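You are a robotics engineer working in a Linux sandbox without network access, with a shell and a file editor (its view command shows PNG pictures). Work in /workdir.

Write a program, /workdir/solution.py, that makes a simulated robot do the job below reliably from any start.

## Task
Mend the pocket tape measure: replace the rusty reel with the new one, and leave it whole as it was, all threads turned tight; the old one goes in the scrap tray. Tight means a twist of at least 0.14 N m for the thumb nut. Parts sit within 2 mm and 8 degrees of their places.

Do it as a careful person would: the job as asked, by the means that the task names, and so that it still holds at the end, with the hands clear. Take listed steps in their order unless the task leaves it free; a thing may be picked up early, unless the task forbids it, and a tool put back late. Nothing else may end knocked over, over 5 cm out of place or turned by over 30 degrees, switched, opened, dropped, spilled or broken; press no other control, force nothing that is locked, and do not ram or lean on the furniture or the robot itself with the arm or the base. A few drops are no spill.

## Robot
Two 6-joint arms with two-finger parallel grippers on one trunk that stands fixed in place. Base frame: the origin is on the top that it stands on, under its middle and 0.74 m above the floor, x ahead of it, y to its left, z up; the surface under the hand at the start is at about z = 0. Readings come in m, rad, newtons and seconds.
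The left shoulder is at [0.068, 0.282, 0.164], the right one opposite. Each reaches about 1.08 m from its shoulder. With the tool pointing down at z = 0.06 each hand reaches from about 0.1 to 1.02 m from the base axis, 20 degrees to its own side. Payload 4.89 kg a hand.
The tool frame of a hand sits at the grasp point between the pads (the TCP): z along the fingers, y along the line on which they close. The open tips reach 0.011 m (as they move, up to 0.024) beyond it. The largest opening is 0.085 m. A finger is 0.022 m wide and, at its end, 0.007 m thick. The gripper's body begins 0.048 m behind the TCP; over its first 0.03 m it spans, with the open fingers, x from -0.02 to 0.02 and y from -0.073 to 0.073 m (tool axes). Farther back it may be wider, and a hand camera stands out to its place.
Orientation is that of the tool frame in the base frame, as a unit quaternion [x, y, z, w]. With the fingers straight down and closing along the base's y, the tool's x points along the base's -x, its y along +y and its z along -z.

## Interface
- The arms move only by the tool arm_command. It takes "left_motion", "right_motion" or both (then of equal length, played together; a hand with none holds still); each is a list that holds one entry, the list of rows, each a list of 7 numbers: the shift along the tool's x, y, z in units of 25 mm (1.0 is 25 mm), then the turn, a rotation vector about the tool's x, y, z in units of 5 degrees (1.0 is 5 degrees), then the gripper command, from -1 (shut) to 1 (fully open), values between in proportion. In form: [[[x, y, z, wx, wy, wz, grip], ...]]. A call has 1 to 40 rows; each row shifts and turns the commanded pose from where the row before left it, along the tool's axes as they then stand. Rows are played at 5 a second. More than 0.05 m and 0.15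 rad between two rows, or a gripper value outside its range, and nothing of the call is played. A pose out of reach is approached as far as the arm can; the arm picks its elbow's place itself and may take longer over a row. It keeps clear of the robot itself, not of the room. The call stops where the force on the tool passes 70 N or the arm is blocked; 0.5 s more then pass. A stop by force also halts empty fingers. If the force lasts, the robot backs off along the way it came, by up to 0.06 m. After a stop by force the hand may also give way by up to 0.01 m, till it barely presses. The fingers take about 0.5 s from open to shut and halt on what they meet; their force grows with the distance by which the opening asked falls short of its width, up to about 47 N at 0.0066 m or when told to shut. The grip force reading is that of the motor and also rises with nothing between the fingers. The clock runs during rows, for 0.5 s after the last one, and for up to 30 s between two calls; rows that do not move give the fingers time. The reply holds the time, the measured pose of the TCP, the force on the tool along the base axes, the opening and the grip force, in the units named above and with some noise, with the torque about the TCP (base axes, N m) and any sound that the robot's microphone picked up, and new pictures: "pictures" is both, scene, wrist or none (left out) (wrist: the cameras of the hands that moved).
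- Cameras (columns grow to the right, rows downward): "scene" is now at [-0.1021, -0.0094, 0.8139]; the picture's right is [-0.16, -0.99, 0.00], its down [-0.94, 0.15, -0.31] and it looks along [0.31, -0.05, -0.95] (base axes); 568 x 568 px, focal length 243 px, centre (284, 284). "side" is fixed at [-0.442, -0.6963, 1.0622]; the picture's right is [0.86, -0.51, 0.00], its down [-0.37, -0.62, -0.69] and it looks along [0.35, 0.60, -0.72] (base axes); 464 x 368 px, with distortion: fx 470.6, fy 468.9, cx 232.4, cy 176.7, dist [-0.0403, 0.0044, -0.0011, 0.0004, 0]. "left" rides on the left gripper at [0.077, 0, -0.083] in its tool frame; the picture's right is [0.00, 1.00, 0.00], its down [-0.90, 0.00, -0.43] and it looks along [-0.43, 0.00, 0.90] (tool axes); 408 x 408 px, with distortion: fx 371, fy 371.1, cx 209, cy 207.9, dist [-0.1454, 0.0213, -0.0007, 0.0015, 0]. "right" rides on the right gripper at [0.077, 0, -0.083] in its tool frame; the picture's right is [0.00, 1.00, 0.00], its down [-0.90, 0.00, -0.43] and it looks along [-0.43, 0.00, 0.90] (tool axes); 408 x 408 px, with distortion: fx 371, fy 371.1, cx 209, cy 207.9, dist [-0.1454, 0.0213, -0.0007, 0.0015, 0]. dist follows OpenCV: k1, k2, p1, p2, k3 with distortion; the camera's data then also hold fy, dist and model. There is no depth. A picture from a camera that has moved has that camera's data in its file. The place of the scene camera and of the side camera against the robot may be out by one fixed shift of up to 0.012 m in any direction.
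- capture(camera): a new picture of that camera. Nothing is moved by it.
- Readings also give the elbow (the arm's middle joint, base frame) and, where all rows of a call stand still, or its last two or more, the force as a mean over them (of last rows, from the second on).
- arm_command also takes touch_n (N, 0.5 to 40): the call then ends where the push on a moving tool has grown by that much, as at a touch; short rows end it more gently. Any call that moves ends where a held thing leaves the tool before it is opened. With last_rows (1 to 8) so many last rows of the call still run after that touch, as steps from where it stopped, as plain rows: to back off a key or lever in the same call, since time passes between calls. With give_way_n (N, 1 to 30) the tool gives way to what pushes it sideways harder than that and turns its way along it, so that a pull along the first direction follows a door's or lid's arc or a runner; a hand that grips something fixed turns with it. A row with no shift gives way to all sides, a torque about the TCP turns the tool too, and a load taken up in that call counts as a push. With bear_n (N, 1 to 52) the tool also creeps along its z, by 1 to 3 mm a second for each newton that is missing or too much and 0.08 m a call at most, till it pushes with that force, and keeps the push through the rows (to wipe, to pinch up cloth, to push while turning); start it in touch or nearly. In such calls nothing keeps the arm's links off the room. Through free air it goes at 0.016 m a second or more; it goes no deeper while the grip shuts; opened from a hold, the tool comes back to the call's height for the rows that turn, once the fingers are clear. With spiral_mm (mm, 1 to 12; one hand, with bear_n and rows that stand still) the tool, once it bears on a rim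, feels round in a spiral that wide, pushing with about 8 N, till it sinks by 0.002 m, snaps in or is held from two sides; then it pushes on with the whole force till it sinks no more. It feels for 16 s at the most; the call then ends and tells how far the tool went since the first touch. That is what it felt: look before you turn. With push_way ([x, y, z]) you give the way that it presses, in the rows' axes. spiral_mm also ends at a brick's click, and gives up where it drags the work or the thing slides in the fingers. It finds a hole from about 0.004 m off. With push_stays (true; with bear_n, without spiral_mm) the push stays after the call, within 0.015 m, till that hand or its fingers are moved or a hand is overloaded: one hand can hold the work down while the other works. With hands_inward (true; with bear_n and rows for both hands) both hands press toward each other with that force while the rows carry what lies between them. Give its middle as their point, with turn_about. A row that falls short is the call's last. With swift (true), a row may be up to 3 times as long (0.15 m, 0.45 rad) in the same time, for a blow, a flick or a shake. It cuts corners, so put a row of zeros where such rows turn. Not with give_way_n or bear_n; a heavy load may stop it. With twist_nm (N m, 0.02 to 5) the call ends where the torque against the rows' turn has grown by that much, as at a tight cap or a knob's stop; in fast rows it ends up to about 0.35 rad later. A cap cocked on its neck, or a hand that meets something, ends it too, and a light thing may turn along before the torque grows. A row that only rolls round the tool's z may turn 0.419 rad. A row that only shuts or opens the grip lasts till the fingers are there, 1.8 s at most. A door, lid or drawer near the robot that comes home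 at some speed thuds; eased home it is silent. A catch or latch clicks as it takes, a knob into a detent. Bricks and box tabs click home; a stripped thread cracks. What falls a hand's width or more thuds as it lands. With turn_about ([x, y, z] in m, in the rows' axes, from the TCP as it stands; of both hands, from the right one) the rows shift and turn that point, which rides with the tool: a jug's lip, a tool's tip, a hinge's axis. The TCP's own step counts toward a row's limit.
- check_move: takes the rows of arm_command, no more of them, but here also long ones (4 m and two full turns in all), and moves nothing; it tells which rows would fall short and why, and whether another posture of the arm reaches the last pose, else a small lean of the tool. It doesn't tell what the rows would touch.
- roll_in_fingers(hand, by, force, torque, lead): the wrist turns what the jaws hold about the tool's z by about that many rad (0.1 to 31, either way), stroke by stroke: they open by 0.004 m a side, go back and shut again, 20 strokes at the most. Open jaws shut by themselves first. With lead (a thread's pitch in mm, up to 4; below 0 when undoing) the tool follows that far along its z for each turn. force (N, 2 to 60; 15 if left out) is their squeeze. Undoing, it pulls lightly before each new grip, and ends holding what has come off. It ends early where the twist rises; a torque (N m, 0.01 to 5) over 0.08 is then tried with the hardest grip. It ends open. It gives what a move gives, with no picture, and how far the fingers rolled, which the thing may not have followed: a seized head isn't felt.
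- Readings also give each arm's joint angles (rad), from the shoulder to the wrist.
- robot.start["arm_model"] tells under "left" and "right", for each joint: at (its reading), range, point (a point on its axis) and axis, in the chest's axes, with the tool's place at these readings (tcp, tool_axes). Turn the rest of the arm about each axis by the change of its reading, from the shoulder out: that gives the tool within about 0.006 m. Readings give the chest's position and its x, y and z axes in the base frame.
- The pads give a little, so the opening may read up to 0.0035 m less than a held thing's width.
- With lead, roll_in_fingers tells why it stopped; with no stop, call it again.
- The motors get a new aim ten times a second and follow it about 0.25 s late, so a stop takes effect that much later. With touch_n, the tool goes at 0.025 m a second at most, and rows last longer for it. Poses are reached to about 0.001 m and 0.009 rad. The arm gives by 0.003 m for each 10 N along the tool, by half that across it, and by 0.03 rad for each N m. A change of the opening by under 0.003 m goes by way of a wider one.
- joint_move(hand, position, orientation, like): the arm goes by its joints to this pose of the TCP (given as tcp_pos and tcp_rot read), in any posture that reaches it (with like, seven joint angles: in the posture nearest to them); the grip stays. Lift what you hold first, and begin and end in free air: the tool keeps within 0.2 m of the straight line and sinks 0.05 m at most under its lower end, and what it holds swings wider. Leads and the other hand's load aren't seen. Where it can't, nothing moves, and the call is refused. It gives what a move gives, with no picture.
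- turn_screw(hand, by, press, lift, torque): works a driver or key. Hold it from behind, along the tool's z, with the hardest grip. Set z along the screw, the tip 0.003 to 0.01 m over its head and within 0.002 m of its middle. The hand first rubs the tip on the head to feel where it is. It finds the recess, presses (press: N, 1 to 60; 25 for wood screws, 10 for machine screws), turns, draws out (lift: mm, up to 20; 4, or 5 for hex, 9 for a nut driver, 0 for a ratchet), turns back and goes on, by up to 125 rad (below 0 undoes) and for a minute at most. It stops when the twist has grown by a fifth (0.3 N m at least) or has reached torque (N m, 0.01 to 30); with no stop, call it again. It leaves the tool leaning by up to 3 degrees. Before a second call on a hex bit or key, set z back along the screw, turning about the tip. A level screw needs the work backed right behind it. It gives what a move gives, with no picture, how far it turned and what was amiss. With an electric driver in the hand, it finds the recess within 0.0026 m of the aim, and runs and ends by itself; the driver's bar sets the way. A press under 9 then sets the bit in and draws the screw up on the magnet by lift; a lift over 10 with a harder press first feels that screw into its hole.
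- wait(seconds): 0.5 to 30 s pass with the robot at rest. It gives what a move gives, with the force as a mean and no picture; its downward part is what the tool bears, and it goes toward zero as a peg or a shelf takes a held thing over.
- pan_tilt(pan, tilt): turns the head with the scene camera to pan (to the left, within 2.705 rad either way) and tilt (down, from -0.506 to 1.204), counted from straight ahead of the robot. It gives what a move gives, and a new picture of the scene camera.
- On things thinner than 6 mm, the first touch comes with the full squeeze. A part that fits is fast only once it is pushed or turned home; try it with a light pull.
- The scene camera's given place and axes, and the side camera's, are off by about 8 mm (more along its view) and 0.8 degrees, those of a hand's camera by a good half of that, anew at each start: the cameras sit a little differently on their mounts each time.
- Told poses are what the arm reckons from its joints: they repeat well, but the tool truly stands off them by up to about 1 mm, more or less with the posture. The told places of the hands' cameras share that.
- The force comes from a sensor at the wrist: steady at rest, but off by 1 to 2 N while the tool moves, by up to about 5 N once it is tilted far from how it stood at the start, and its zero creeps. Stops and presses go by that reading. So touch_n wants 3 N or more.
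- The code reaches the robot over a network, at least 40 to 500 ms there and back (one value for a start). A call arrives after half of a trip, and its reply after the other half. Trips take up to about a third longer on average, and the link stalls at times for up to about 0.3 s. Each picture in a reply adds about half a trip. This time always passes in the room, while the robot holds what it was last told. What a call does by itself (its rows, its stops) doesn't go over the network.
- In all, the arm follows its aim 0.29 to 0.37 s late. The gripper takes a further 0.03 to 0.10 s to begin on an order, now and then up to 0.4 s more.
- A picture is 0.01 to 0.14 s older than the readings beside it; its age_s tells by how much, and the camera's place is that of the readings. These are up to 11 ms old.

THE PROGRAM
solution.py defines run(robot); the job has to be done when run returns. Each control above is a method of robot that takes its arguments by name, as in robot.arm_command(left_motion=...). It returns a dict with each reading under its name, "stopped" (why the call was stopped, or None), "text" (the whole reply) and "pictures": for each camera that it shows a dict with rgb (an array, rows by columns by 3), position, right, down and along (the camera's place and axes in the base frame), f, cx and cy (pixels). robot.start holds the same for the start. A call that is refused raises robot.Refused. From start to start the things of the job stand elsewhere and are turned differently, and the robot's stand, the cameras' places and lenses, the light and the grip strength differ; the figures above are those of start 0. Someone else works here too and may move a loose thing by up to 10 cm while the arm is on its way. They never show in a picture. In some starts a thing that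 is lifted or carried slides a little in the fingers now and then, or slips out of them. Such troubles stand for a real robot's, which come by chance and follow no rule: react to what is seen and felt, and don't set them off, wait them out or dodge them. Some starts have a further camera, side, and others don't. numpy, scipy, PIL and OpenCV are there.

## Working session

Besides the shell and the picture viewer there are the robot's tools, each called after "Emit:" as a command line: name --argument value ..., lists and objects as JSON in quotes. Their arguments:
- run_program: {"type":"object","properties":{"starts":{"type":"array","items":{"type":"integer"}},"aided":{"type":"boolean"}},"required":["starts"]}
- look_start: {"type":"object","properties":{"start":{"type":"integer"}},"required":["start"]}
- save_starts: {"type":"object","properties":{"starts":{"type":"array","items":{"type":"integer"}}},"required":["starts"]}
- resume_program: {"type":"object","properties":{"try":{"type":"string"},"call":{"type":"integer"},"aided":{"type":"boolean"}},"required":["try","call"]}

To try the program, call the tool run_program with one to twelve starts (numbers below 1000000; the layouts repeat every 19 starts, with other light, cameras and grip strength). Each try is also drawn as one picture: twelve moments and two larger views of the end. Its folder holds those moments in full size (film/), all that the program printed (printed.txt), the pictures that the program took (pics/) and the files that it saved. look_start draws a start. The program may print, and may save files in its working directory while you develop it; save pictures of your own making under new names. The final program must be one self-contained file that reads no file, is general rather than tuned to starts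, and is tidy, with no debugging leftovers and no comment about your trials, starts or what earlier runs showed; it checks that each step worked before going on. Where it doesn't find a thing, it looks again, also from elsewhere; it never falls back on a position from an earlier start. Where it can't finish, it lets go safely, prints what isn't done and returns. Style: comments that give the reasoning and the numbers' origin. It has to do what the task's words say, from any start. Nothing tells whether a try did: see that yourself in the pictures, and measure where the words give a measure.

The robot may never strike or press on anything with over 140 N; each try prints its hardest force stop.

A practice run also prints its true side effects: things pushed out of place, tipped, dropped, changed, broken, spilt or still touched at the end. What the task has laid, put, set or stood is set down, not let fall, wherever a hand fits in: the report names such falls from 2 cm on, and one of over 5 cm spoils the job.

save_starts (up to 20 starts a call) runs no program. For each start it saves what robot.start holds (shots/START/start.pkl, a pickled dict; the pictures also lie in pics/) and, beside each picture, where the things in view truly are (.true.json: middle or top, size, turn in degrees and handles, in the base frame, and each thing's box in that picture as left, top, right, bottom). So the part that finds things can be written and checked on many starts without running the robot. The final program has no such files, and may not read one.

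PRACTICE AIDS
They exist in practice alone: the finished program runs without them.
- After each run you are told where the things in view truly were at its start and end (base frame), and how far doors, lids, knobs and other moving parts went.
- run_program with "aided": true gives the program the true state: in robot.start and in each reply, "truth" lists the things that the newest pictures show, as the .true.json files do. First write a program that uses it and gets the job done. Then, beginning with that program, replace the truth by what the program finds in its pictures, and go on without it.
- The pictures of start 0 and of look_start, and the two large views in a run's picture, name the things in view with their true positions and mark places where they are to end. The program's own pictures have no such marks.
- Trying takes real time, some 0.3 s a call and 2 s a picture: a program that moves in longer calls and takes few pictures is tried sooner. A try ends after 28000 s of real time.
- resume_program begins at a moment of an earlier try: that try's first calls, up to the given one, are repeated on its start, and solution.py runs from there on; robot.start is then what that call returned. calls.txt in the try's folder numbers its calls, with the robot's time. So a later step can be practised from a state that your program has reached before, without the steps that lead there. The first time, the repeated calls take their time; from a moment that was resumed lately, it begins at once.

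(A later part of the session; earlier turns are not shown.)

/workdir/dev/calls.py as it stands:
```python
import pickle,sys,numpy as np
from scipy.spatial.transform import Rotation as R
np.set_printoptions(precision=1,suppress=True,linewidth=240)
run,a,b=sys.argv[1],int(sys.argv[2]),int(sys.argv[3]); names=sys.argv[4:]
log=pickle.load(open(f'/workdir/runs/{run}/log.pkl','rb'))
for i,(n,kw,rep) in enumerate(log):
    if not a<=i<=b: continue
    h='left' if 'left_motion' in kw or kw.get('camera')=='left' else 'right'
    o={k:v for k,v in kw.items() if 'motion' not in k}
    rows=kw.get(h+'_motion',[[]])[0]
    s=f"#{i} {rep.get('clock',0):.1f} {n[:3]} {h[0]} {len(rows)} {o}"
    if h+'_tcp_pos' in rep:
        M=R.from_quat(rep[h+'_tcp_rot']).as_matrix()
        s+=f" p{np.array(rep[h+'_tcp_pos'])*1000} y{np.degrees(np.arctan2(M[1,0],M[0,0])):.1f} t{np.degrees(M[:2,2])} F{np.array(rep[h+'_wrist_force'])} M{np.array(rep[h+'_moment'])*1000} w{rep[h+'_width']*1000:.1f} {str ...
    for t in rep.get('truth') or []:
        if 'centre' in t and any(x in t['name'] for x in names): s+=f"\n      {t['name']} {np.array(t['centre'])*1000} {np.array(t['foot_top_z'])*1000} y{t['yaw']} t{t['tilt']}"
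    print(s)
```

Emit:
run_program --starts '[19,22,23,26,28,30,31,32,33,34,35,36]' --aided true

```text
start 19: the program ran to its end; ended at 818 s after 427 calls; force stops 0; side effects: tape old reel on the floor; tape scrap was pushed out of place; tape old reel was dropped, not set down; picture: runs/026_start19/film.png
truly, at the start (base frame, m): tape measure case middle [0.111, 0.011, 0.017], turned -125.0 degrees; new reel middle [0.04, 0.202, 0.013], turned 64.0 degrees; tape measure cover middle [0.111, 0.011, 0.018], turned -125.0 degrees; thumb nut middle [0.112, 0.012, 0.031], turned -125.0 degrees; scrap tray top [-0.006, -0.217, 0.004], turned -73.0 degrees; pocket tape measure leaflet middle [0.298, -0.026, 0.133], turned -100.0 degrees
truly, at the end (base frame, m): tape measure case middle [0.092, -0.112, 0.017], turned 121.0 degrees; new reel middle [0.04, 0.203, 0.013], turned 65.0 degrees; tape measure cover middle [-0.086, 0.231, 0.007], turned 124.0 degrees; thumb nut middle [-0.086, -0.115, 0.006], turned -171.0 degrees; scrap tray top [0.083, 0.124, 0.02], turned 94.0 degrees; scrap tray middle [0.085, 0.123, 0.028], turned 94.0 degrees; refill tray middle [0.049, 0.167, 0.006], turned -103.0 degrees
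Trouble: the left hand lost its load
Trouble: the fingers did not get down to the rusty reel
Trouble: the left hand lost its load
Trouble: the rusty reel was not found
Trouble: the rusty reel was not found
Trouble: the rusty reel was not found
Trouble: the right hand did not arrive (None)
Trouble: the right hand did not arrive (None)
Trouble: the right hand did not arrive (None)
Not done: the rusty reel is not in the scrap tray; the new reel is not in; the tape measure is not screwed shut; the nut is not tight; the tape measure may not lie as it lay

start 22: the program ran to its end; ended at 1314 s after 606 calls; force stops 0; side effects: none; picture: runs/026_start22/film.png
truly, at the start (base frame, m): tape measure case middle [0.125, -0.03, 0.017], turned 42.0 degrees; new reel middle [0.024, -0.107, 0.009], turned 67.0 degrees; tape measure cover middle [0.125, -0.03, 0.018], turned 42.0 degrees; thumb nut middle [0.124, -0.031, 0.031], turned 42.0 degrees; rusty reel middle [0.131, -0.028, 0.012], turned 42.0 degrees; scrap tray top [0.028, 0.182, 0.004], turned 64.0 degrees
truly, at the end (base frame, m): tape measure case middle [0.195, -0.059, 0.017], turned 1.0 degrees; new reel middle [0.202, -0.062, 0.012], turned 1.0 degrees; tape measure cover middle [0.195, -0.059, 0.018], turned 1.0 degrees; thumb nut middle [0.213, 0.035, 0.006], turned 83.0 degrees; rusty reel middle [0.022, 0.209, 0.013], turned 19.0 degrees; scrap tray top [0.028, 0.182, 0.004], turned 64.0 degrees; scrap tray middle [0.028, 0.182, 0.013], turned 64.0 degrees
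Trouble: the right hand lost its load
Trouble: the left hand lost its load
Trouble: the right hand lost its load
Trouble: the left hand lost its load
Trouble: the left hand lost its load
Trouble: the thumb nut did not meet its seat
Trouble: the thumb nut did not meet its seat
Trouble: the thumb nut did not meet its seat
Trouble: the thumb nut did not meet its seat
Trouble: the thumb nut did not meet its seat
Trouble: the thumb nut did not meet its seat
Trouble: the thumb nut did not meet its seat
Trouble: the thumb nut did not meet its seat
Not done: the tape measure is not screwed shut; the nut is not tight; the tape measure may not lie as it lay

start 23: the program ran to its end; ended at 927 s after 469 calls; force stops 0; side effects: none; picture: runs/026_start23/film.png
truly, at the start (base frame, m): tape measure case middle [0.199, 0.024, 0.017], turned -74.0 degrees; new reel middle [0.234, 0.156, 0.009], turned -34.0 degrees; tape measure cover middle [0.199, 0.024, 0.018], turned -74.0 degrees; thumb nut middle [0.198, 0.026, 0.031], turned -74.0 degrees; scrap tray top [0.068, -0.188, 0.004], turned -103.0 degrees; pocket tape measure leaflet middle [0.411, 0.066, 0.133], turned -87.0 degrees
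truly, at the end (base frame, m): tape measure case middle [0.196, 0.031, 0.017], turned -6.0 degrees; new reel middle [0.201, 0.027, 0.012], turned -9.0 degrees; tape measure cover middle [0.196, 0.031, 0.018], turned -6.0 degrees; thumb nut middle [0.184, -0.016, 0.009], turned 38.0 degrees; rusty reel middle [0.064, -0.185, 0.013], turned 38.0 degrees; scrap tray top [0.068, -0.188, 0.004], turned -103.0 degrees; pocket tape measure leaflet middle [0.411, 0.066, 0.133], turned -87.0 degrees; refill tray middle [0.096, 0.255, 0.006], turned -109.0 degrees
Trouble: the right hand lost its load
Trouble: the left hand lost its load
Trouble: the left hand lost its load
Trouble: the left hand lost its load
Trouble: the left hand lost its load
Trouble: the fingers did not get down to the thumb nut
Trouble: the fingers did not get down to the thumb nut
Trouble: the fingers did not get down to the thumb nut
Trouble: the fingers did not get down to the thumb nut
Trouble: the fingers did not get down to the thumb nut
Trouble: the fingers did not get down to the thumb nut
Trouble: the fingers did not get down to the thumb nut
Not done: the tape measure is not screwed shut; the nut is not tight; the tape measure may not lie as it lay

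start 26: the program ran to its end; ended at 1115 s after 524 calls; force stops 0; side effects: none; picture: runs/026_start26/film.png
truly, at the start (base frame, m): tape measure case middle [0.05, 0.126, 0.017], turned -85.0 degrees; new reel middle [0.172, 0.068, 0.009], turned -151.0 degrees; tape measure cover middle [0.05, 0.126, 0.018], turned -85.0 degrees; thumb nut middle [0.05, 0.127, 0.031], turned -85.0 degrees; scrap tray top [0.114, -0.127, 0.004], turned -104.0 degrees; pocket tape measure leaflet middle [0.372, 0.12, 0.133], turned -89.0 degrees
truly, at the end (base frame, m): tape measure case middle [0.033, 0.115, 0.017], turned -50.0 degrees; new reel middle [0.034, 0.108, 0.012], turned -52.0 degrees; tape measure cover middle [0.032, 0.115, 0.018], turned -51.0 degrees; thumb nut middle [0.029, 0.105, 0.035], turned -83.0 degrees; rusty reel middle [0.148, -0.123, 0.013], turned -113.0 degrees; scrap tray top [0.114, -0.127, 0.004], turned -104.0 degrees; scrap tray middle [0.114, -0.127, 0.013], turned -104.0 degrees; refill tray middle [0.045, 0.284, 0.006], turned -77.0 degrees
Trouble: the left hand lost its load
Trouble: the left hand lost its load
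Trouble: the fingers did not get down to the rusty reel
Trouble: the left hand lost its load
Trouble: the left hand lost its load
Trouble: the left hand lost its load
Trouble: the fingers did not get down to the thumb nut
Trouble: the fingers did not get down to the thumb nut
Trouble: the fingers did not get down to the thumb nut
Trouble: the left hand lost its load
Trouble: the left hand has no room to take the thumb nut
Trouble: the right hand did not arrive (None)
Trouble: the left hand did not arrive (None)
Trouble: the left hand did not arrive (None)
Trouble: the left hand did not arrive (None)
Trouble: the left hand did not arrive (None)
Trouble: the left hand did not arrive (None)
Trouble: the left hand did not arrive (None)
Trouble: the left hand did not arrive (None)
Trouble: the left hand did not arrive (None)
Trouble: the left hand did not arrive (None)
Not done: the tape measure is not screwed shut; the nut is not tight; the tape measure may not lie as it lay

start 28: the program ran to its end; ended at 1103 s after 576 calls; force stops 0; side effects: none; picture: runs/026_start28/film.png
truly, at the start (base frame, m): tape measure case middle [0.185, -0.008, 0.017], turned -136.0 degrees; new reel middle [0.235, 0.107, 0.009], turned -138.0 degrees; tape measure cover middle [0.185, -0.008, 0.018], turned -136.0 degrees; thumb nut middle [0.186, -0.008, 0.031], turned -136.0 degrees; scrap tray top [0.177, -0.176, 0.004], turned -64.0 degrees; pocket tape measure leaflet middle [0.436, 0.001, 0.133], turned -93.0 degrees
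truly, at the end (base frame, m): tape measure case middle [0.17, 0.003, 0.017], turned -138.0 degrees; new reel middle [0.163, 0.0, 0.012], turned -135.0 degrees; tape measure cover middle [0.17, 0.003, 0.018], turned -138.0 degrees; thumb nut middle [0.171, 0.004, 0.031], turned 65.0 degrees; rusty reel middle [0.18, -0.171, 0.013], turned -59.0 degrees; scrap tray top [0.177, -0.176, 0.004], turned -64.0 degrees; pocket tape measure leaflet middle [0.436, 0.001, 0.133], turned -93.0 degrees; scrap tray middle [0.177, -0.176, 0.013], turned -64.0 degrees
Trouble: the right hand lost its load
Trouble: the right hand lost its load
Trouble: the right hand lost its load
Trouble: the right hand lost its load
The tape measure is mended.

start 30: the program ran to its end; ended at 1743 s after 1027 calls; force stops 0; side effects: none; picture: runs/026_start30/film.png
truly, at the start (base frame, m): tape measure case middle [0.244, 0.129, 0.017], turned -137.0 degrees; new reel middle [0.179, 0.346, 0.009], turned 49.0 degrees; tape measure cover middle [0.244, 0.129, 0.018], turned -137.0 degrees; thumb nut middle [0.245, 0.129, 0.031], turned -137.0 degrees; rusty reel middle [0.238, 0.127, 0.012], turned -137.0 degrees; scrap tray top [0.08, -0.194, 0.004], turned -101.0 degrees; pocket tape measure leaflet middle [0.428, -0.089, 0.133], turned -83.0 degrees; refill tray middle [0.072, 0.192, 0.006], turned -100.0 degrees; blue tray middle [0.213, 0.833, 0.015], turned -90.0 degrees
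truly, at the end (base frame, m): tape measure case middle [0.202, 0.129, 0.017], turned 101.0 degrees; tape measure cover middle [0.203, 0.129, 0.018], turned 100.0 degrees; thumb nut middle [0.216, 0.051, 0.006], turned 59.0 degrees; rusty reel middle [0.047, -0.219, 0.013], turned 88.0 degrees; scrap tray top [0.08, -0.194, 0.004], turned -101.0 degrees; pocket tape measure leaflet middle [0.428, -0.089, 0.133], turned -83.0 degrees; scrap tray middle [0.08, -0.194, 0.013], turned -101.0 degrees
Trouble: the right hand lost its load
Trouble: the right hand lost its load
Trouble: the left hand lost its load
Trouble: the fingers did not get down to the rusty reel
Trouble: the fingers did not get down to the rusty reel
Trouble: the left hand lost its load
Trouble: the fingers did not get down to the rusty reel
Trouble: the right hand lost its load
Trouble: the right hand lost its load
Trouble: the fingers did not get down to the thumb nut
Trouble: the thumb nut did not meet its seat
Trouble: the right hand lost its load
Trouble: the left hand has no room to take the thumb nut
Trouble: the thumb nut was not found
Trouble: the left hand has no room to take the thumb nut
Trouble: the thumb nut was not found
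Trouble: the left hand has no room to take the thumb nut
Not done: the tape measure is not screwed shut; the nut is not tight; the tape measure may not lie as it lay

start 31: the program ran to its end; ended at 1055 s after 552 calls; force stops 0; side effects: none; picture: runs/026_start31/film.png
truly, at the start (base frame, m): tape measure case middle [0.14, 0.042, 0.017], turned -94.0 degrees; new reel middle [0.253, 0.023, 0.009], turned -66.0 degrees; tape measure cover middle [0.14, 0.042, 0.018], turned -94.0 degrees; thumb nut middle [0.141, 0.043, 0.031], turned -94.0 degrees; scrap tray top [0.129, -0.146, 0.004], turned -74.0 degrees; pocket tape measure leaflet middle [0.419, 0.152, 0.133], turned -86.0 degrees
truly, at the end (base frame, m): tape measure case middle [0.138, 0.043, 0.017], turned -97.0 degrees; new reel middle [0.134, 0.037, 0.012], turned -100.0 degrees; tape measure cover middle [0.138, 0.043, 0.018], turned -97.0 degrees; thumb nut middle [0.138, 0.044, 0.031], turned 60.0 degrees; rusty reel middle [0.131, -0.142, 0.013], turned -41.0 degrees; scrap tray top [0.129, -0.146, 0.004], turned -74.0 degrees; scrap tray middle [0.129, -0.146, 0.013], turned -74.0 degrees
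Trouble: the right hand lost its load
Trouble: the right hand lost its load
Trouble: the cover stuck 1 mm over its seat
Trouble: the right hand lost its load
Trouble: the right hand lost its load
The tape measure is mended.

start 32: the program ran to its end; ended at 1188 s after 640 calls; force stops 0; side effects: none; picture: runs/026_start32/film.png
truly, at the start (base frame, m): tape measure case middle [0.007, 0.107, 0.017], turned -39.0 degrees; new reel middle [0.171, 0.177, 0.009], turned 84.0 degrees; tape measure cover middle [0.007, 0.107, 0.018], turned -39.0 degrees; thumb nut middle [0.006, 0.108, 0.031], turned -39.0 degrees; scrap tray top [0.044, -0.139, 0.004], turned -89.0 degrees; pocket tape measure leaflet middle [0.367, 0.089, 0.133], turned -105.0 degrees
truly, at the end (base frame, m): tape measure case middle [0.008, 0.108, 0.017], turned -37.0 degrees; new reel middle [0.011, 0.102, 0.012], turned -37.0 degrees; tape measure cover middle [0.008, 0.108, 0.018], turned -36.0 degrees; thumb nut middle [0.007, 0.109, 0.031], turned -105.0 degrees; rusty reel middle [0.018, -0.158, 0.013], turned 146.0 degrees; scrap tray top [0.044, -0.14, 0.004], turned -89.0 degrees; pocket tape measure leaflet middle [0.367, 0.089, 0.133], turned -105.0 degrees; refill tray middle [0.04, 0.25, 0.006], turned -108.0 degrees
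Trouble: the tape measure slipped out
Trouble: the left hand lost its load
Trouble: the right hand lost its load
Trouble: the left hand lost its load
The tape measure is mended.

start 33: the program ran to its end; ended at 1121 s after 567 calls; force stops 0; side effects: none; picture: runs/026_start33/film.png
truly, at the start (base frame, m): tape measure case middle [0.224, 0.129, 0.017], turned -122.0 degrees; new reel middle [0.234, -0.015, 0.009], turned -161.0 degrees; tape measure cover middle [0.224, 0.129, 0.018], turned -122.0 degrees; thumb nut middle [0.225, 0.13, 0.031], turned -122.0 degrees; scrap tray top [0.142, -0.169, 0.004], turned -121.0 degrees; pocket tape measure leaflet middle [0.421, 0.034, 0.133], turned -92.0 degrees
truly, at the end (base frame, m): tape measure case middle [0.217, 0.135, 0.017], turned -124.0 degrees; new reel middle [0.211, 0.132, 0.012], turned -124.0 degrees; tape measure cover middle [0.217, 0.135, 0.018], turned -124.0 degrees; thumb nut middle [0.217, 0.136, 0.031], turned 79.0 degrees; rusty reel middle [0.146, -0.17, 0.013], turned -54.0 degrees; scrap tray top [0.142, -0.169, 0.004], turned -121.0 degrees; pocket tape measure leaflet middle [0.421, 0.034, 0.133], turned -92.0 degrees; scrap tray middle [0.142, -0.169, 0.013], turned -121.0 degrees
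Trouble: the right hand lost its load
Trouble: the new reel slid in the fingers
Trouble: the cover slid in the fingers
Trouble: the right hand lost its load
Trouble: the right hand lost its load
The tape measure is mended.

start 34: the program ran to its end; ended at 1052 s after 550 calls; force stops 0; side effects: none; picture: runs/026_start34/film.png
truly, at the start (base frame, m): tape measure case middle [0.228, 0.094, 0.017], turned -121.0 degrees; new reel middle [0.11, 0.208, 0.013], turned -165.0 degrees; tape measure cover middle [0.228, 0.094, 0.018], turned -121.0 degrees; thumb nut middle [0.229, 0.095, 0.031], turned -121.0 degrees; rusty reel middle [0.222, 0.09, 0.012], turned -121.0 degrees; scrap tray top [0.126, -0.172, 0.004], turned -80.0 degrees; pocket tape measure leaflet middle [0.403, 0.045, 0.133], turned -85.0 degrees
truly, at the end (base frame, m): tape measure case middle [0.226, 0.103, 0.017], turned -44.0 degrees; new reel middle [0.11, 0.208, 0.013], turned -165.0 degrees; tape measure cover middle [0.209, 0.108, 0.02], turned -99.0 degrees; thumb nut middle [0.139, 0.064, 0.006], turned -142.0 degrees; rusty reel middle [0.229, 0.096, 0.012], turned -45.0 degrees; scrap tray top [0.126, -0.172, 0.004], turned -80.0 degrees; pocket tape measure leaflet middle [0.403, 0.045, 0.133], turned -85.0 degrees; refill tray middle [0.118, 0.238, 0.006], turned -83.0 degrees
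Trouble: the right hand lost its load
Trouble: the cover was not found
Trouble: the cover was not found
Trouble: the cover was not found
Trouble: the cover was not found
Trouble: the cover was not found
Trouble: the cover was not found
Trouble: the cover was not found
Not done: the rusty reel is not in the scrap tray; the new reel is not in; the tape measure is not screwed shut; the nut is not tight; the tape measure may not lie as it lay

start 35: the program ran to its end; ended at 1076 s after 566 calls; force stops 0; side effects: none; picture: runs/026_start35/film.png
truly, at the start (base frame, m): tape measure case middle [0.109, -0.023, 0.017], turned -39.0 degrees; new reel middle [0.042, 0.148, 0.013], turned -82.0 degrees; tape measure cover middle [0.109, -0.023, 0.018], turned -39.0 degrees; thumb nut middle [0.108, -0.022, 0.031], turned -39.0 degrees; scrap tray top [0.056, -0.229, 0.004], turned -118.0 degrees; pocket tape measure leaflet middle [0.331, 0.039, 0.133], turned -96.0 degrees
truly, at the end (base frame, m): tape measure case middle [0.109, -0.023, 0.017], turned -39.0 degrees; new reel middle [0.112, -0.03, 0.012], turned -41.0 degrees; tape measure cover middle [0.109, -0.023, 0.018], turned -39.0 degrees; thumb nut middle [0.108, -0.022, 0.031], turned -17.0 degrees; rusty reel middle [0.061, -0.235, 0.013], turned -145.0 degrees; scrap tray top [0.056, -0.23, 0.004], turned -118.0 degrees; pocket tape measure leaflet middle [0.331, 0.039, 0.133], turned -96.0 degrees; scrap tray middle [0.056, -0.23, 0.013], turned -118.0 degrees
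Trouble: the right hand lost its load
Trouble: the left hand lost its load
Trouble: the left hand lost its load
The tape measure is mended.

start 36: the program ran to its end; ended at 1241 s after 734 calls; force stops 0; side effects: none; picture: runs/026_start36/film.png
truly, at the start (base frame, m): tape measure case middle [0.118, -0.012, 0.017], turned -111.0 degrees; new reel middle [0.097, 0.128, 0.013], turned -93.0 degrees; tape measure cover middle [0.118, -0.012, 0.018], turned -111.0 degrees; thumb nut middle [0.119, -0.011, 0.031], turned -111.0 degrees; scrap tray top [0.064, -0.2, 0.004], turned -81.0 degrees; pocket tape measure leaflet middle [0.425, 0.093, 0.133], turned -74.0 degrees
truly, at the end (base frame, m): tape measure case middle [0.119, -0.012, 0.017], turned -111.0 degrees; new reel middle [0.113, -0.017, 0.012], turned -111.0 degrees; tape measure cover middle [0.119, -0.012, 0.018], turned -111.0 degrees; thumb nut middle [0.119, -0.011, 0.031], turned -178.0 degrees; rusty reel middle [0.064, -0.201, 0.013], turned 34.0 degrees; scrap tray top [0.064, -0.2, 0.004], turned -81.0 degrees; pocket tape measure leaflet middle [0.425, 0.093, 0.133], turned -74.0 degrees; refill tray middle [0.139, 0.133, 0.006], turned -106.0 degrees
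Trouble: the right hand did not meet the cover
Trouble: the left hand lost its load
Trouble: the left hand lost its load
Trouble: the left hand lost its load
Trouble: the left hand lost its load
The tape measure is mended.
```

```bash
cd /workdir; sed -n '/DROP/,$p' runs/026_start19/trace.txt | cut -c1-230; grep -h -E "wrench" runs/026_*/trace.txt | cut -c1-200
```

```text
[426 #235] DROP rusty reel case 48 w0.0
Trouble: the left hand lost its load
[426 #235] make safe [  63.3 -154.9   74.3] [ 0.3 -0.1  0.4] w0.0 None
[442 #245] round rusty reel RUSTY_REEL (68.7 -151.5 7.8 y124.0) tilt 19 1.00 true [0.066, -0.146, 0.018] 116.0 20
[442 #245] askew way (array([  63.7, -161. ,   39.8]), array([ 58.8, -18.5,   1.1])) 0.19
Trouble: the fingers did not get down to the rusty reel
[468 #256] round rusty reel RUSTY_REEL (68.8 -151.6 7.7 y123.4) tilt 18 1.00 true [0.066, -0.146, 0.018] 116.0 20
[468 #256] askew way (array([  63.7, -161. ,   39.8]), array([119.7,  -9.9, -15.5])) 0.01
Trouble: the left hand lost its load
[493 #262] make safe [-51.5  97.   74. ] [0.3 0.  0.1] w0.0 None
[506 #272] ROUND MISS rusty reel RUSTY_REEL (-51.5 97.0 40.2 y168.6) tilt 0 1.00 true [-0.89, 0.83, -0.731] 40.0 180
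[517 #280] ROUND MISS rusty reel RUSTY_REEL (-51.5 97.0 40.2 y168.6) tilt 0 1.00 true [-0.89, 0.83, -0.731] 40.0 180
[539 #293] use right
Trouble: the rusty reel was not found
[592 #315] ROUND MISS rusty reel RUSTY_REEL (-51.5 97.0 40.2 y168.6) tilt 0 1.00 true [-0.89, 0.83, -0.731] 40.0 180
[610 #325] ROUND MISS rusty reel RUSTY_REEL (-51.5 97.0 40.2 y168.6) tilt 0 1.00 true [-0.89, 0.83, -0.731] 40.0 180
[636 #338] use left
Trouble: the rusty reel was not found
[687 #360] ROUND MISS rusty reel RUSTY_REEL (-51.5 97.0 40.2 y168.6) tilt 0 1.00 true [-0.89, 0.83, -0.731] 40.0 180
[698 #368] ROUND MISS rusty reel RUSTY_REEL (-51.5 97.0 40.2 y168.6) tilt 0 1.00 true [-0.89, 0.83, -0.731] 40.0 180
[722 #381] use right
Trouble: the rusty reel was not found
[774 #403] ROUND MISS rusty reel RUSTY_REEL (-51.5 97.0 40.2 y168.6) tilt 0 1.00 true [-0.89, 0.83, -0.731] 40.0 180
[793 #413] ROUND MISS rusty reel RUSTY_REEL (-51.5 97.0 40.2 y168.6) tilt 0 1.00 true [-0.89, 0.83, -0.731] 40.0 180
Trouble: the right hand did not arrive (None)
Trouble: the right hand did not arrive (None)
Trouble: the right hand did not arrive (None)
Not done: the rusty reel is not in the scrap tray; the new reel is not in; the tape measure is not screwed shut; the nut is not tight; the tape measure may not lie as it lay
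[163 #97] wrench True 0/26 0/26 3/19 -3/18 1/26 0/26 3/18 -1/18 [1.2 0.8 0. ] [-1.5  0.8 30.7]
[225 #95] wrench True -1/24 0/24 1/18 -2/18 -1/24 -1/24 2/18 -2/18 [-0.7 -0.1  0.1] [-0.7 -2.1 31.5]
[1058 #555] wrench True -2/25 -2/25 w-1 w0 w0 1/19 7/19 9/19 8/19 9/19 12/19 13/19 13/19 17/19 17/19 20/19 w9 -1/25 -1/25 w-1 w-1 w-1 6/19 19/19 22/19 w9 22/19 w8 23/19 w10 22/19 w10 25/19 w13 20/19 w
[149 #90] wrench True 0/26 -1/26 -3/18 -3/18 0/26 1/26 1/18 0/18 [ 0.8 -1.2  0.5] [-1.9  0.  28.3]
[1007 #533] wrench True 1/26 2/26 w1 w2 w1 1/18 12/18 11/18 14/18 13/18 13/18 16/18 20/18 20/18 21/18 22/18 w12 1/26 1/26 w2 w0 w1 2/18 21/18 20/18 23/19 w13 27/19 w12 26/19 w13 21/19 46/19 w37 [-2.4 
[215 #107] wrench True -1/26 -2/26 5/19 -5/18 -1/26 -2/26 0/18 -1/18 [-0.1 -1.2 -0.4] [-0.6 -0.3 25.2]
[1145 #618] wrench True -2/26 -2/26 w-3 w-2 w-3 0/18 9/18 9/18 12/18 11/18 15/18 15/18 17/18 16/18 19/18 w11 16/18 -2/26 -2/26 w-3 w-2 w-2 5/19 19/19 w9 20/19 w9 23/19 w11 24/19 w12 24/19 w10 26/19 w1
[1073 #546] wrench True 0/25 0/25 w0 w0 w0 2/20 8/20 10/20 10/20 12/20 13/20 14/20 13/20 6/20 0/19 11/19 0/24 1/25 w1 w0 w1 1/18 13/18 17/18 18/18 22/18 w9 20/18 22/18 w9 21/18 w8 24/19 w11 24/19 w11 
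[219 #116] wrench True 0/24 0/24 5/18 -4/18 -1/24 0/24 1/18 -3/18 [0.  1.5 1.1] [ 0.2 -0.7 28. ]
[1021 #543] wrench True 0/24 0/24 w-1 w0 w-1 2/20 9/20 5/20 -4/19 8/18 11/18 13/18 13/18 15/18 18/18 14/18 -1/24 -1/24 w-1 w-1 w-1 0/18 14/18 15/18 17/18 17/18 20/18 w11 12/18 42/19 w30 [-2.6 -4.4  1.
[269 #131] wrench True 1/24 -1/24 5/18 -4/18 0/24 -1/24 2/18 -2/18 [-0.2 -0.3  3. ] [-1.3  1.7 26.9]
[1159 #694] wrench True -2/25 -2/25 w-2 w-1 w-2 1/20 9/20 9/20 12/20 12/20 13/20 17/20 14/20 22/20 w9 18/20 18/20 -2/25 -1/25 w-2 w-2 w-1 2/20 13/20 5/20 -2/19 1/19 16/18 23/18 w9 19/18 w11 21/18 w10 
```

View /workdir/runs/026_start19/film.png

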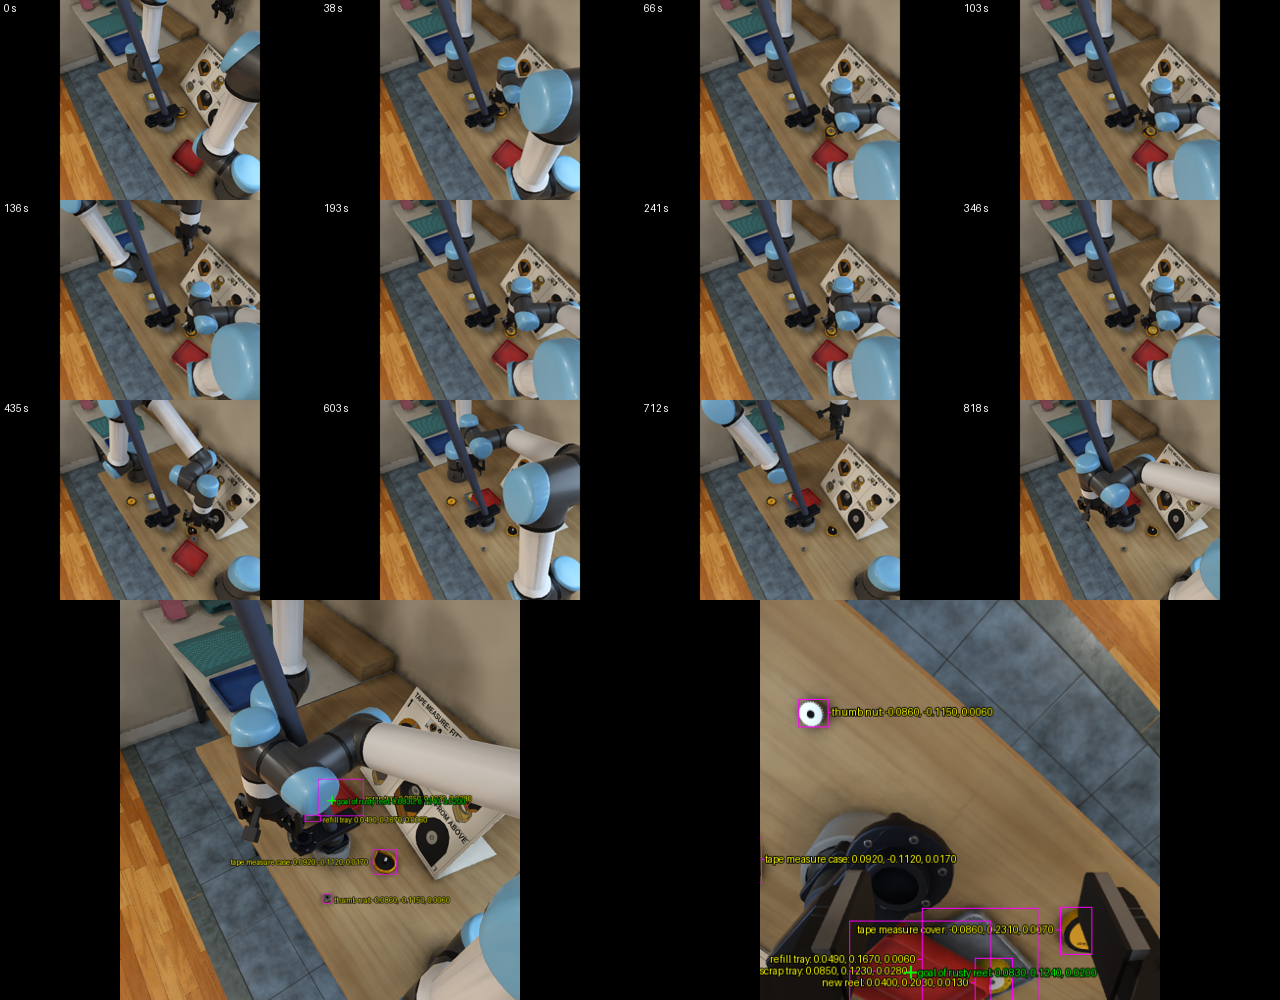

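```bash
cd /workdir; python3 dev/calls.py 026_start19 245 247 rusty "scrap" | cut -c1-220; python3 dev/calls.py 026_start19 256 262 rusty "scrap" | cut -c1-220; python3 dev/calls.py 026_start19 412 427 | cut -c1-220; grep -n -A3 -E "^ *(414|415|416) " runs/026_start19/calls.txt | cut -c1-300 | head -20
```

```text
#245 0.0 cap l 0 {'camera': 'left'}
      rusty reel [  66. -146.   18.] [-3. 40.] y116.0 t20
      scrap tray [  -7. -218.   13.] [ 0. 26.] y-73.0 t0
#246 450.2 arm l 25 {} p[  56.9 -173.9   83. ] y58.6 t[ 8.6 16.1] F[-0.2 -0.6  0.6] M[80. 20. 40.] w62.0 None
      rusty reel [  66. -146.   18.] [-3. 40.] y116.0 t20
      scrap tray [  -7. -218.   13.] [ 0. 26.] y-73.0 t0
#247 454.2 arm l 17 {'touch_n': 5} p[  63.3 -162.7   44.4] y58.7 t[ 8.5 16.2] F[-0.5 -1.2  1.6] M[160.  80.  70.] w62.4 stopped in row 17 (left hand): the force on the to
      rusty reel [  66. -146.   18.] [-3. 40.] y116.0 t20
      scrap tray [  -7. -218.   13.] [ 0. 26.] y-73.0 t0
#256 0.0 cap l 0 {'camera': 'left'}
      rusty reel [  66. -146.   18.] [-3. 40.] y116.0 t20
      scrap tray [  -7. -218.   13.] [ 0. 26.] y-73.0 t0
#257 474.4 arm l 16 {} p[  57.4 -173.7   83. ] y119.7 t[ 8.6 15.8] F[-0.1 -0.1  1. ] M[ 0. 40. 20.] w62.0 None
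      rusty reel [  66. -146.   18.] [-3. 40.] y116.0 t20
      scrap tray [  -7. -218.   13.] [ 0. 26.] y-73.0 t0
#258 478.6 arm l 17 {'touch_n': 5} p[  64.3 -161.5   40.5] y119.8 t[ 8.5 15.9] F[-0.1 -0.4  0.5] M[60. 10. 30.] w62.0 None
      rusty reel [  66. -146.   18.] [-3. 40.] y116.0 t20
      scrap tray [  -7. -218.   13.] [ 0. 26.] y-73.0 t0
#259 484.3 arm l 1 {} p[  63.5 -162.    42.7] y119.8 t[ 8.4 15.7] F[-1.  -1.6  7. ] M[-70. 170.  70.] w47.2 None
      rusty reel [  70. -153.   17.] [-2. 36.] y134.0 t19
      scrap tray [   8. -225.   14.] [ 0. 28.] y-61.0 t1
#260 486.4 arm l 7 {} p[  63.8 -161.5   80.2] y119.9 t[ 8.8 16.2] F[-0.2 -0.8 -2.3] M[210. -80.  30.] w46.8 None
      rusty reel [  70. -153.   55.] [36. 74.] y134.0 t20
      scrap tray [   8. -221.   36.] [ 5. 66.] y-63.0 t15
#261 487.9 arm l 4 {} p[  63.7 -161.5   80.2] y119.9 t[0.2 0.3] F[ 0.  -0.4 -1.4] M[150. -60. -10.] w46.8 None
      rusty reel [  66. -160.   53.] [42. 64.] y135.0 t3
      scrap tray [   5. -232.   63.] [39. 87.] y-61.0 t10
#262 493.2 arm l 21 {} p[-51.5  97.   74. ] y164.9 t[-0.1 -0.1] F[0.3 0.  0.1] M[-10.  40.   0.] w0.0 None
      rusty reel [-558.  328. -618.] [-632. -603.] y56.0 t169
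      scrap tray [ 85. 123.  28.] [ 3. 54.] y94.0 t9
#412 793.1 arm r 5 {} p[ 52.3 190.1 209.6] y42.3 t[-0.1  0.1] F[0.2 1.2 0. ] M[-180.   40.  -20.] w74.4 None
#413 0.0 cap r 0 {'camera': 'right'}
#414 797.0 arm r 12 {} p[ 58.9  11.4 209.4] y-37.9 t[0.1 0.3] F[0.1 1.5 0.2] M[-220.   30.  -20.] w74.4 None
#415 0.0 cap r 0 {'camera': 'right'}
#416 803.8 arm r 28 {} p[-156.1    3.8  208.9] y-138.2 t[0.1 0. ] F[ 0.3  1.4 -0.1] M[-200.   50.  -30.] w74.4 None
#417 0.0 cap r 0 {'camera': 'right'}
#418 805.6 arm r 16 {} p[-152.3   -0.2  207. ] y-139.6 t[ 0.1 -0.1] F[0.  1.7 0.3] M[-250.  -10.  -10.] w85.2 None
#419 806.5 arm r 15 {} p[-152.3   -0.2  207. ] y-139.6 t[ 0.1 -0.1] F[0.1 1.8 0.2] M[-270.   10.  -10.] w85.2 None
#420 807.5 arm r 15 {} p[-152.3   -0.2  207.1] y-139.6 t[ 0.1 -0.1] F[0.  1.8 0.2] M[-260.    0.  -10.] w85.2 None
#421 810.4 arm r 40 {} p[-151.9   -1.5  207. ] y-138.7 t[ 0.1 -0.1] F[ 0.4  2.2 -0.4] M[-330.   80.    0.] w74.4 None
#422 811.3 arm r 23 {} p[-151.9   -1.5  207. ] y-138.7 t[ 0.1 -0.1] F[0.3 1.8 0. ] M[-270.   60.  -10.] w74.4 None
#423 813.4 arm r 38 {} p[-151.9   -1.5  207. ] y-138.7 t[ 0.1 -0.1] F[0.1 2.  0. ] M[-310.   30.  -10.] w74.4 None
#424 815.4 arm r 38 {} p[-151.9   -1.5  207. ] y-138.7 t[ 0.1 -0.1] F[ 0.4  2.  -0.1] M[-300.   70.    0.] w74.4 None
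#425 816.4 arm r 16 {} p[-151.9   -1.5  207. ] y-138.7 t[ 0.1 -0.1] F[0.3 2.  0.1] M[-300.   60.  -10.] w74.4 None
#426 817.4 arm r 16 {} p[-151.9   -1.5  207. ] y-138.7 t[ 0.1 -0.1] F[ 0.3  1.9 -0.1] M[-280.   50.    0.] w74.4 None
#427 818.3 arm r 16 {} p[-151.9   -1.5  207. ] y-138.7 t[ 0.1 -0.1] F[ 0.4  2.  -0.1] M[-300.   70.    0.] w74.4 None
414:414 797.0 s arm_command
415:415 797.0 s capture
416:416 803.8 s arm_command
417-417 803.8 s capture
418-418 805.6 s arm_command
419-419 806.5 s arm_command
```

```bash
cd /workdir; for s in 22 23 26; do echo "=== $s"; grep -E "DROP|Trouble|round|ROUND|askew|let go thumb|take thumb" runs/026_start$s/trace.txt | cut -c1-200; done
```

```text
=== 22
[78 #32] DROP tape measure any 72 w0.0
Trouble: the right hand lost its load
[94 #41] round tape measure CLOSED_CASE (191.0 -61.1 0.0 y45.1) tilt 0 0.98 true [0.192, -0.059, 0.017] 45.0 0
[412 #180] take thumb nut w18.4  (0.1 0.2 -28.4 y85.6) 0.84  err(0.2 -0.5 -0.0 y-71.9) tilt1
[427 #188] let go thumb nut (215.3 33.9 -0.5 y-4.4) F [-0.2  0.1  0. ] case 0.47  err(-0.1 0.6 0.0 y1.1)
[452 #199] DROP cover case 23 w0.0
Trouble: the left hand lost its load
[472 #209] ROUND MISS cover COVER (181.3 -79.4 1.3 y-24.7) tilt 3 0.21 true [0.183, -0.079, 0.021] -28.0 30
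[489 #217] ROUND MISS cover COVER (181.4 -79.3 0.9 y-24.5) tilt 3 0.21 true [0.183, -0.079, 0.021] -28.0 30
[514 #227] ROUND MISS cover COVER (183.5 -80.7 3.0 y-26.4) tilt 7 0.15 true [0.183, -0.079, 0.021] -28.0 30
[600 #260] round cover COVER (183.6 -77.3 14.3 y-27.2) tilt 30 0.81 true [0.183, -0.079, 0.021] -28.0 30
[600 #260] askew way (array([178.1, -83.5,  36.8]), array([243.5,  17.4,   4.5])) -0.05
[647 #280] round cover COVER (182.4 -177.6 0.1 y-28.2) tilt 0 0.97 true [0.184, -0.177, 0.007] -28.0 0
[683 #293] DROP rusty reel rim 347 w0.0
Trouble: the right hand lost its load
[702 #303] round rusty reel RUSTY_REEL (14.9 208.3 2.4 y21.2) tilt 1 1.00 true [0.022, 0.209, 0.013] 19.0 0
[835 #357] take thumb nut w18.4  (0.1 -0.2 -28.5 y-135.0) 0.86  err(0.0 0.6 0.0 y-67.0)
[847 #362] DROP thumb nut case 18 w0.0
Trouble: the left hand lost its load
[870 #374] round thumb nut FALLEN_NUT (207.5 -74.3 25.0 y0.0) tilt 2 0.72 true [0.207, -0.074, 0.031] 67.0 0
[870 #374] askew way (array([206.9, -73.9,  53.5]), array([150. ,   1.6,   0.1])) 0.20
[897 #384] let go thumb nut (215.3 -160.8 0.6 y-0.0) F [-0.4  0.   0. ] case 0.62  err(0.4 0.3 0.0 y-141.1)
[920 #396] round thumb nut FALLEN_NUT (215.5 -160.4 -0.5 y0.0) tilt 1 0.84 true [0.215, -0.16, 0.006] 68.0 0
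[935 #404] take thumb nut w19.6  (0.1 0.2 -27.8 y14.9) 0.78  err(1.2 -0.2 0.0 y-67.0)
[945 #409] DROP thumb nut case 25 w0.0
Trouble: the left hand lost its load
[983 #429] round thumb nut FALLEN_NUT (125.3 -40.2 -0.6 y0.0) tilt 0 0.86 true [0.125, -0.04, 0.006] 84.0 180
[998 #437] take thumb nut w18.4  (0.2 0.3 -29.3 y29.9) 0.80  err(1.1 -0.2 0.0 y-83.0) tilt180
Trouble: the thumb nut did not meet its seat
[1022 #449] let go thumb nut (215.0 33.9 -0.2 y-0.0) F [ 0.  -0.2 -0.3] case 0.99  err(1.1 0.6 0.0 y0.5)
[1038 #459] take thumb nut w18.4  (-0.6 0.4 -27.8 y30.0) 0.88  err(0.9 -0.1 0.0 y-82.0) tilt180
Trouble: the thumb nut did not meet its seat
[1062 #471] let go thumb nut (215.9 34.2 0.5 y-0.1) F [-0.4  0.1 -0.5] case 1.00  err(0.9 -0.4 0.0 y0.5)
[1078 #481] take thumb nut w18.4  (-0.3 0.6 -28.5 y29.8) 0.88  err(0.7 -0.4 0.0 y-83.0) tilt180
Trouble: the thumb nut did not meet its seat
[1102 #493] let go thumb nut (215.8 34.6 -0.3 y-0.5) F [ 0.2 -0.4  0.1] case 0.99  err(1.1 0.0 0.0 y0.3)
[1118 #503] take thumb nut w18.4  (-0.5 0.2 -28.4 y30.3) 0.86  err(0.8 -0.1 0.0 y-82.0) tilt180
Trouble: the thumb nut did not meet its seat
[1143 #515] let go thumb nut (215.2 34.7 0.0 y0.5) F [ 0.1  0.  -0.2] case 0.99  err(0.9 0.2 0.0 y0.4)
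[1159 #525] take thumb nut w18.4  (-0.3 0.3 -28.0 y30.1) 0.89  err(1.2 -0.6 0.0 y-83.0) tilt180
Trouble: the thumb nut did not meet its seat
[1184 #537] let go thumb nut (215.4 35.7 0.0 y-0.1) F [0.1 0.2 0.1] case 1.00  err(1.3 0.6 0.0 y0.3)
[1199 #547] take thumb nut w18.4  (0.0 0.4 -28.4 y30.2) 0.86  err(0.7 -0.1 0.0 y-83.0) tilt180
Trouble: the thumb nut did not meet its seat
[1224 #559] let go thumb nut (215.8 34.9 0.0 y-0.1) F [-0.3 -0.4 -0.4] case 1.00  err(0.9 0.7 0.0 y0.2)
[1239 #569] take thumb nut w18.4  (0.4 0.5 -28.3 y30.1) 0.88  err(1.7 0.1 0.0 y-82.0) tilt180
Trouble: the thumb nut did not meet its seat
[1264 #581] let go thumb nut (215.1 35.0 0.3 y-0.0) F [-0.1 -0.1  0.1] case 0.99  err(1.4 1.0 0.0 y0.2)
[1279 #591] take thumb nut w18.4  (0.4 0.8 -28.1 y30.1) 0.88  err(1.2 -0.5 0.0 y-82.0) tilt180
Trouble: the thumb nut did not meet its seat
[1304 #603] let go thumb nut (214.4 34.4 -0.1 y0.5) F [-0.2 -0.4  0.3] case 0.99  err(1.5 -0.2 0.0 y0.2)
=== 23
[196 #105] take thumb nut w18.4  (0.1 0.5 -28.5 y-23.3) 0.86  err(-0.3 0.6 -0.0 y88.1)
[209 #113] let go thumb nut (200.3 -69.9 -0.5 y-8.4) F [ 0.4 -0.2  0.3] case 0.38  err(-0.1 0.9 0.0 y0.1)
[229 #124] DROP cover case 24 w0.0
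Trouble: the right hand lost its load
[245 #134] round cover COVER (179.2 44.4 13.0 y-1.5) tilt 27 0.96 true [0.179, 0.046, 0.02] 2.0 26
[245 #134] askew way (array([172.1,  52.4,  34.5]), array([128.1,  26.5,  -1.5])) 0.19
[282 #154] round cover COVER (110.4 109.9 0.3 y4.4) tilt 0 1.00 true [0.112, 0.109, 0.007] 5.0 0
[399 #214] DROP new reel case 18 w0.0
Trouble: the left hand lost its load
[414 #224] round new reel NEW_REEL (187.0 67.9 7.2 y-7.2) tilt 21 0.72 true [0.193, 0.069, 0.019] -6.0 22
[414 #224] askew way (array([184.8,  80. ,  38.7]), array([288.3, -21.1,  -2.8])) 0.08
[460 #244] round new reel NEW_REEL (214.9 169.8 -1.3 y-8.4) tilt 1 0.72 true [0.221, 0.166, 0.009] -9.0 0
[483 #255] DROP new reel case 30 w0.0
Trouble: the left hand lost its load
[501 #265] round new reel NEW_REEL (233.4 44.1 6.9 y-11.8) tilt 20 0.68 true [0.242, 0.042, 0.015] -14.0 21
[501 #265] askew way (array([243.6,  49.2,  38.7]), array([161.5, -14.2,  13.8])) 0.08
[544 #285] round new reel NEW_REEL (215.4 170.8 -0.9 y-39.6) tilt 3 0.70 true [0.218, 0.164, 0.009] -40.0 0
[598 #312] DROP cover case 26 w0.0
Trouble: the left hand lost its load
[615 #322] round cover COVER (202.8 -7.7 13.3 y8.2) tilt 28 0.98 true [0.203, -0.01, 0.02] 6.0 27
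[615 #322] askew way (array([201.3, -18.9,  34.5]), array([100.2, -27. ,  -8.5])) 0.13
[657 #342] round cover COVER (109.1 111.1 -0.2 y14.3) tilt 1 0.92 true [0.11, 0.112, 0.007] 15.0 0
[717 #369] take thumb nut w19.6  (-0.0 -0.3 -28.7 y-116.3) 0.89  err(1.0 0.2 0.0 y99.6)
[726 #374] DROP thumb nut case 24 w0.0
Trouble: the left hand lost its load
[745 #386] round thumb nut NUT_ON_SIDE (183.6 -18.1 0.0 y-51.3) tilt 0 0.88 true [0.184, -0.016, 0.009] 38.0 90
[745 #386] askew way (array([183.6, -18.1,  30. ]), array([128.7,   0. ,   0. ])) 0.20
Trouble: the fingers did not get down to the thumb nut
[772 #399] round thumb nut NUT_ON_SIDE (183.2 -18.2 0.0 y-50.7) tilt 0 0.88 true [0.184, -0.016, 0.009] 38.0 90
[772 #399] askew way (array([183.2, -18.2,  30. ]), array([129.3,   0. ,   0. ])) -0.80
Trouble: the fingers did not get down to the thumb nut
[802 #413] round thumb nut NUT_ON_SIDE (183.1 -18.2 0.0 y-52.0) tilt 0 0.82 true [0.184, -0.016, 0.009] 38.0 90
[802 #413] askew way (array([183.1, -18.2,  30. ]), array([128.,   0.,   0.])) -1.80
Trouble: the fingers did not get down to the thumb nut
[829 #426] round thumb nut NUT_ON_SIDE (183.4 -18.2 0.0 y-51.5) tilt 0 0.83 true [0.184, -0.016, 0.009] 38.0 90
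[829 #426] askew way (array([183.4, -18.2,  30. ]), array([128.5,   0. ,   0. ])) -2.80
Trouble: the fingers did not get down to the thumb nut
[857 #439] round thumb nut NUT_ON_SIDE (183.0 -18.3 0.0 y-51.1) tilt 0 0.91 true [0.184, -0.016, 0.009] 38.0 90
[857 #439] askew way (array([183. , -18.3,  30. ]), array([128.9,   0. ,   0. ])) -3.80
Trouble: the fingers did not get down to the thumb nut
[885 #452] round thumb nut NUT_ON_SIDE (183.1 -18.1 0.0 y-51.3) tilt 0 0.89 true [0.184, -0.016, 0.009] 38.0 90
[885 #452] askew way (array([183.1, -18.1,  30. ]), array([128.7,   0. ,   0. ])) -4.80
Trouble: the fingers did not get down to the thumb nut
[913 #465] round thumb nut NUT_ON_SIDE (183.3 -18.3 0.0 y-50.7) tilt 0 0.84 true [0.184, -0.016, 0.009] 38.0 90
[913 #465] askew way (array([183.3, -18.3,  30. ]), array([129.3,   0. ,   0. ])) -5.80
Trouble: the fingers did not get down to the thumb nut
=== 26
[251 #112] take thumb nut w18.4  (-0.3 -0.5 -28.9 y51.5) 0.68  err(-0.3 0.7 0.0 y27.3)
[260 #117] DROP thumb nut case 44 w0.0
Trouble: the left hand lost its load
[280 #129] round thumb nut FALLEN_NUT (20.0 156.8 -1.0 y0.0) tilt 1 0.89 true [0.02, 0.157, 0.006] -81.0 0
[347 #156] DROP rusty reel rim 230 w0.0
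Trouble: the left hand lost its load
[364 #166] round rusty reel RUSTY_REEL (153.7 -117.5 2.6 y-108.7) tilt 0 1.00 true [0.148, -0.123, 0.013] -113.0 0
Trouble: the fingers did not get down to the rusty reel
[430 #195] DROP new reel case 26 w0.0
Trouble: the left hand lost its load
[447 #205] round new reel NEW_REEL (83.8 160.0 4.5 y-39.4) tilt 13 0.69 true [0.09, 0.154, 0.015] -40.0 15
[447 #205] askew way (array([ 85.9, 161.7,  38. ]), array([270.6,   0. ,   0. ])) -0.03
[495 #225] round new reel NEW_REEL (153.4 63.8 -0.8 y-43.3) tilt 1 0.69 true [0.157, 0.056, 0.009] -44.0 0
[560 #254] DROP cover case 16 w0.0
Trouble: the left hand lost its load
[577 #264] round cover COVER (61.2 133.3 13.5 y-48.7) tilt 29 0.90 true [0.065, 0.133, 0.02] -52.0 29
[577 #264] askew way (array([ 72.4, 135.7,  34.6]), array([224.6, -24.6, -14.9])) 0.07
[626 #284] round cover COVER (152.7 169.6 -0.2 y-43.3) tilt 0 0.99 true [0.154, 0.168, 0.007] -44.0 0
[654 #297] DROP cover case 20 w0.0
Trouble: the left hand lost its load
[672 #307] round cover COVER (40.8 107.3 16.1 y-45.1) tilt 23 0.98 true [0.041, 0.104, 0.023] -44.0 23
[672 #307] askew way (array([ 38.9, 103.6,  39.6]), array([64.9, -6.9, -0.3])) -0.08
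[715 #326] round cover COVER (160.3 77.7 -0.2 y-56.5) tilt 0 0.96 true [0.161, 0.076, 0.007] -58.0 0
Trouble: the fingers did not get down to the thumb nut
Trouble: the fingers did not get down to the thumb nut
Trouble: the fingers did not get down to the thumb nut
[809 #373] take thumb nut w18.4  (0.9 0.0 -28.6 y-130.2) 0.78  err(-0.3 0.3 0.0 y71.9)
[817 #376] DROP thumb nut case 6 w0.0
Trouble: the left hand lost its load
[855 #396] round thumb nut FALLEN_NUT (-11.6 219.9 -3.9 y0.0) tilt 56 0.45 true [0.029, 0.105, 0.035] -83.0 29
[855 #396] askew way None -inf
Trouble: the left hand has no room to take the thumb nut
[934 #429] ROUND MISS thumb nut FALLEN_NUT (-21.5 268.4 5.1 y0.0) tilt 52 0.22 true [0.029, 0.105, 0.035] -83.0 29
[968 #445] ROUND MISS thumb nut FALLEN_NUT (-28.2 255.2 34.2 y0.0) tilt 104 0.26 true [0.029, 0.105, 0.035] -83.0 29
Trouble: the right hand did not arrive (None)
Trouble: the left hand did not arrive (None)
Trouble: the left hand did not arrive (None)
Trouble: the left hand did not arrive (None)
Trouble: the left hand did not arrive (None)
Trouble: the left hand did not arrive (None)
Trouble: the left hand did not arrive (None)
Trouble: the left hand did not arrive (None)
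Trouble: the left hand did not arrive (None)
Trouble: the left hand did not arrive (None)
```

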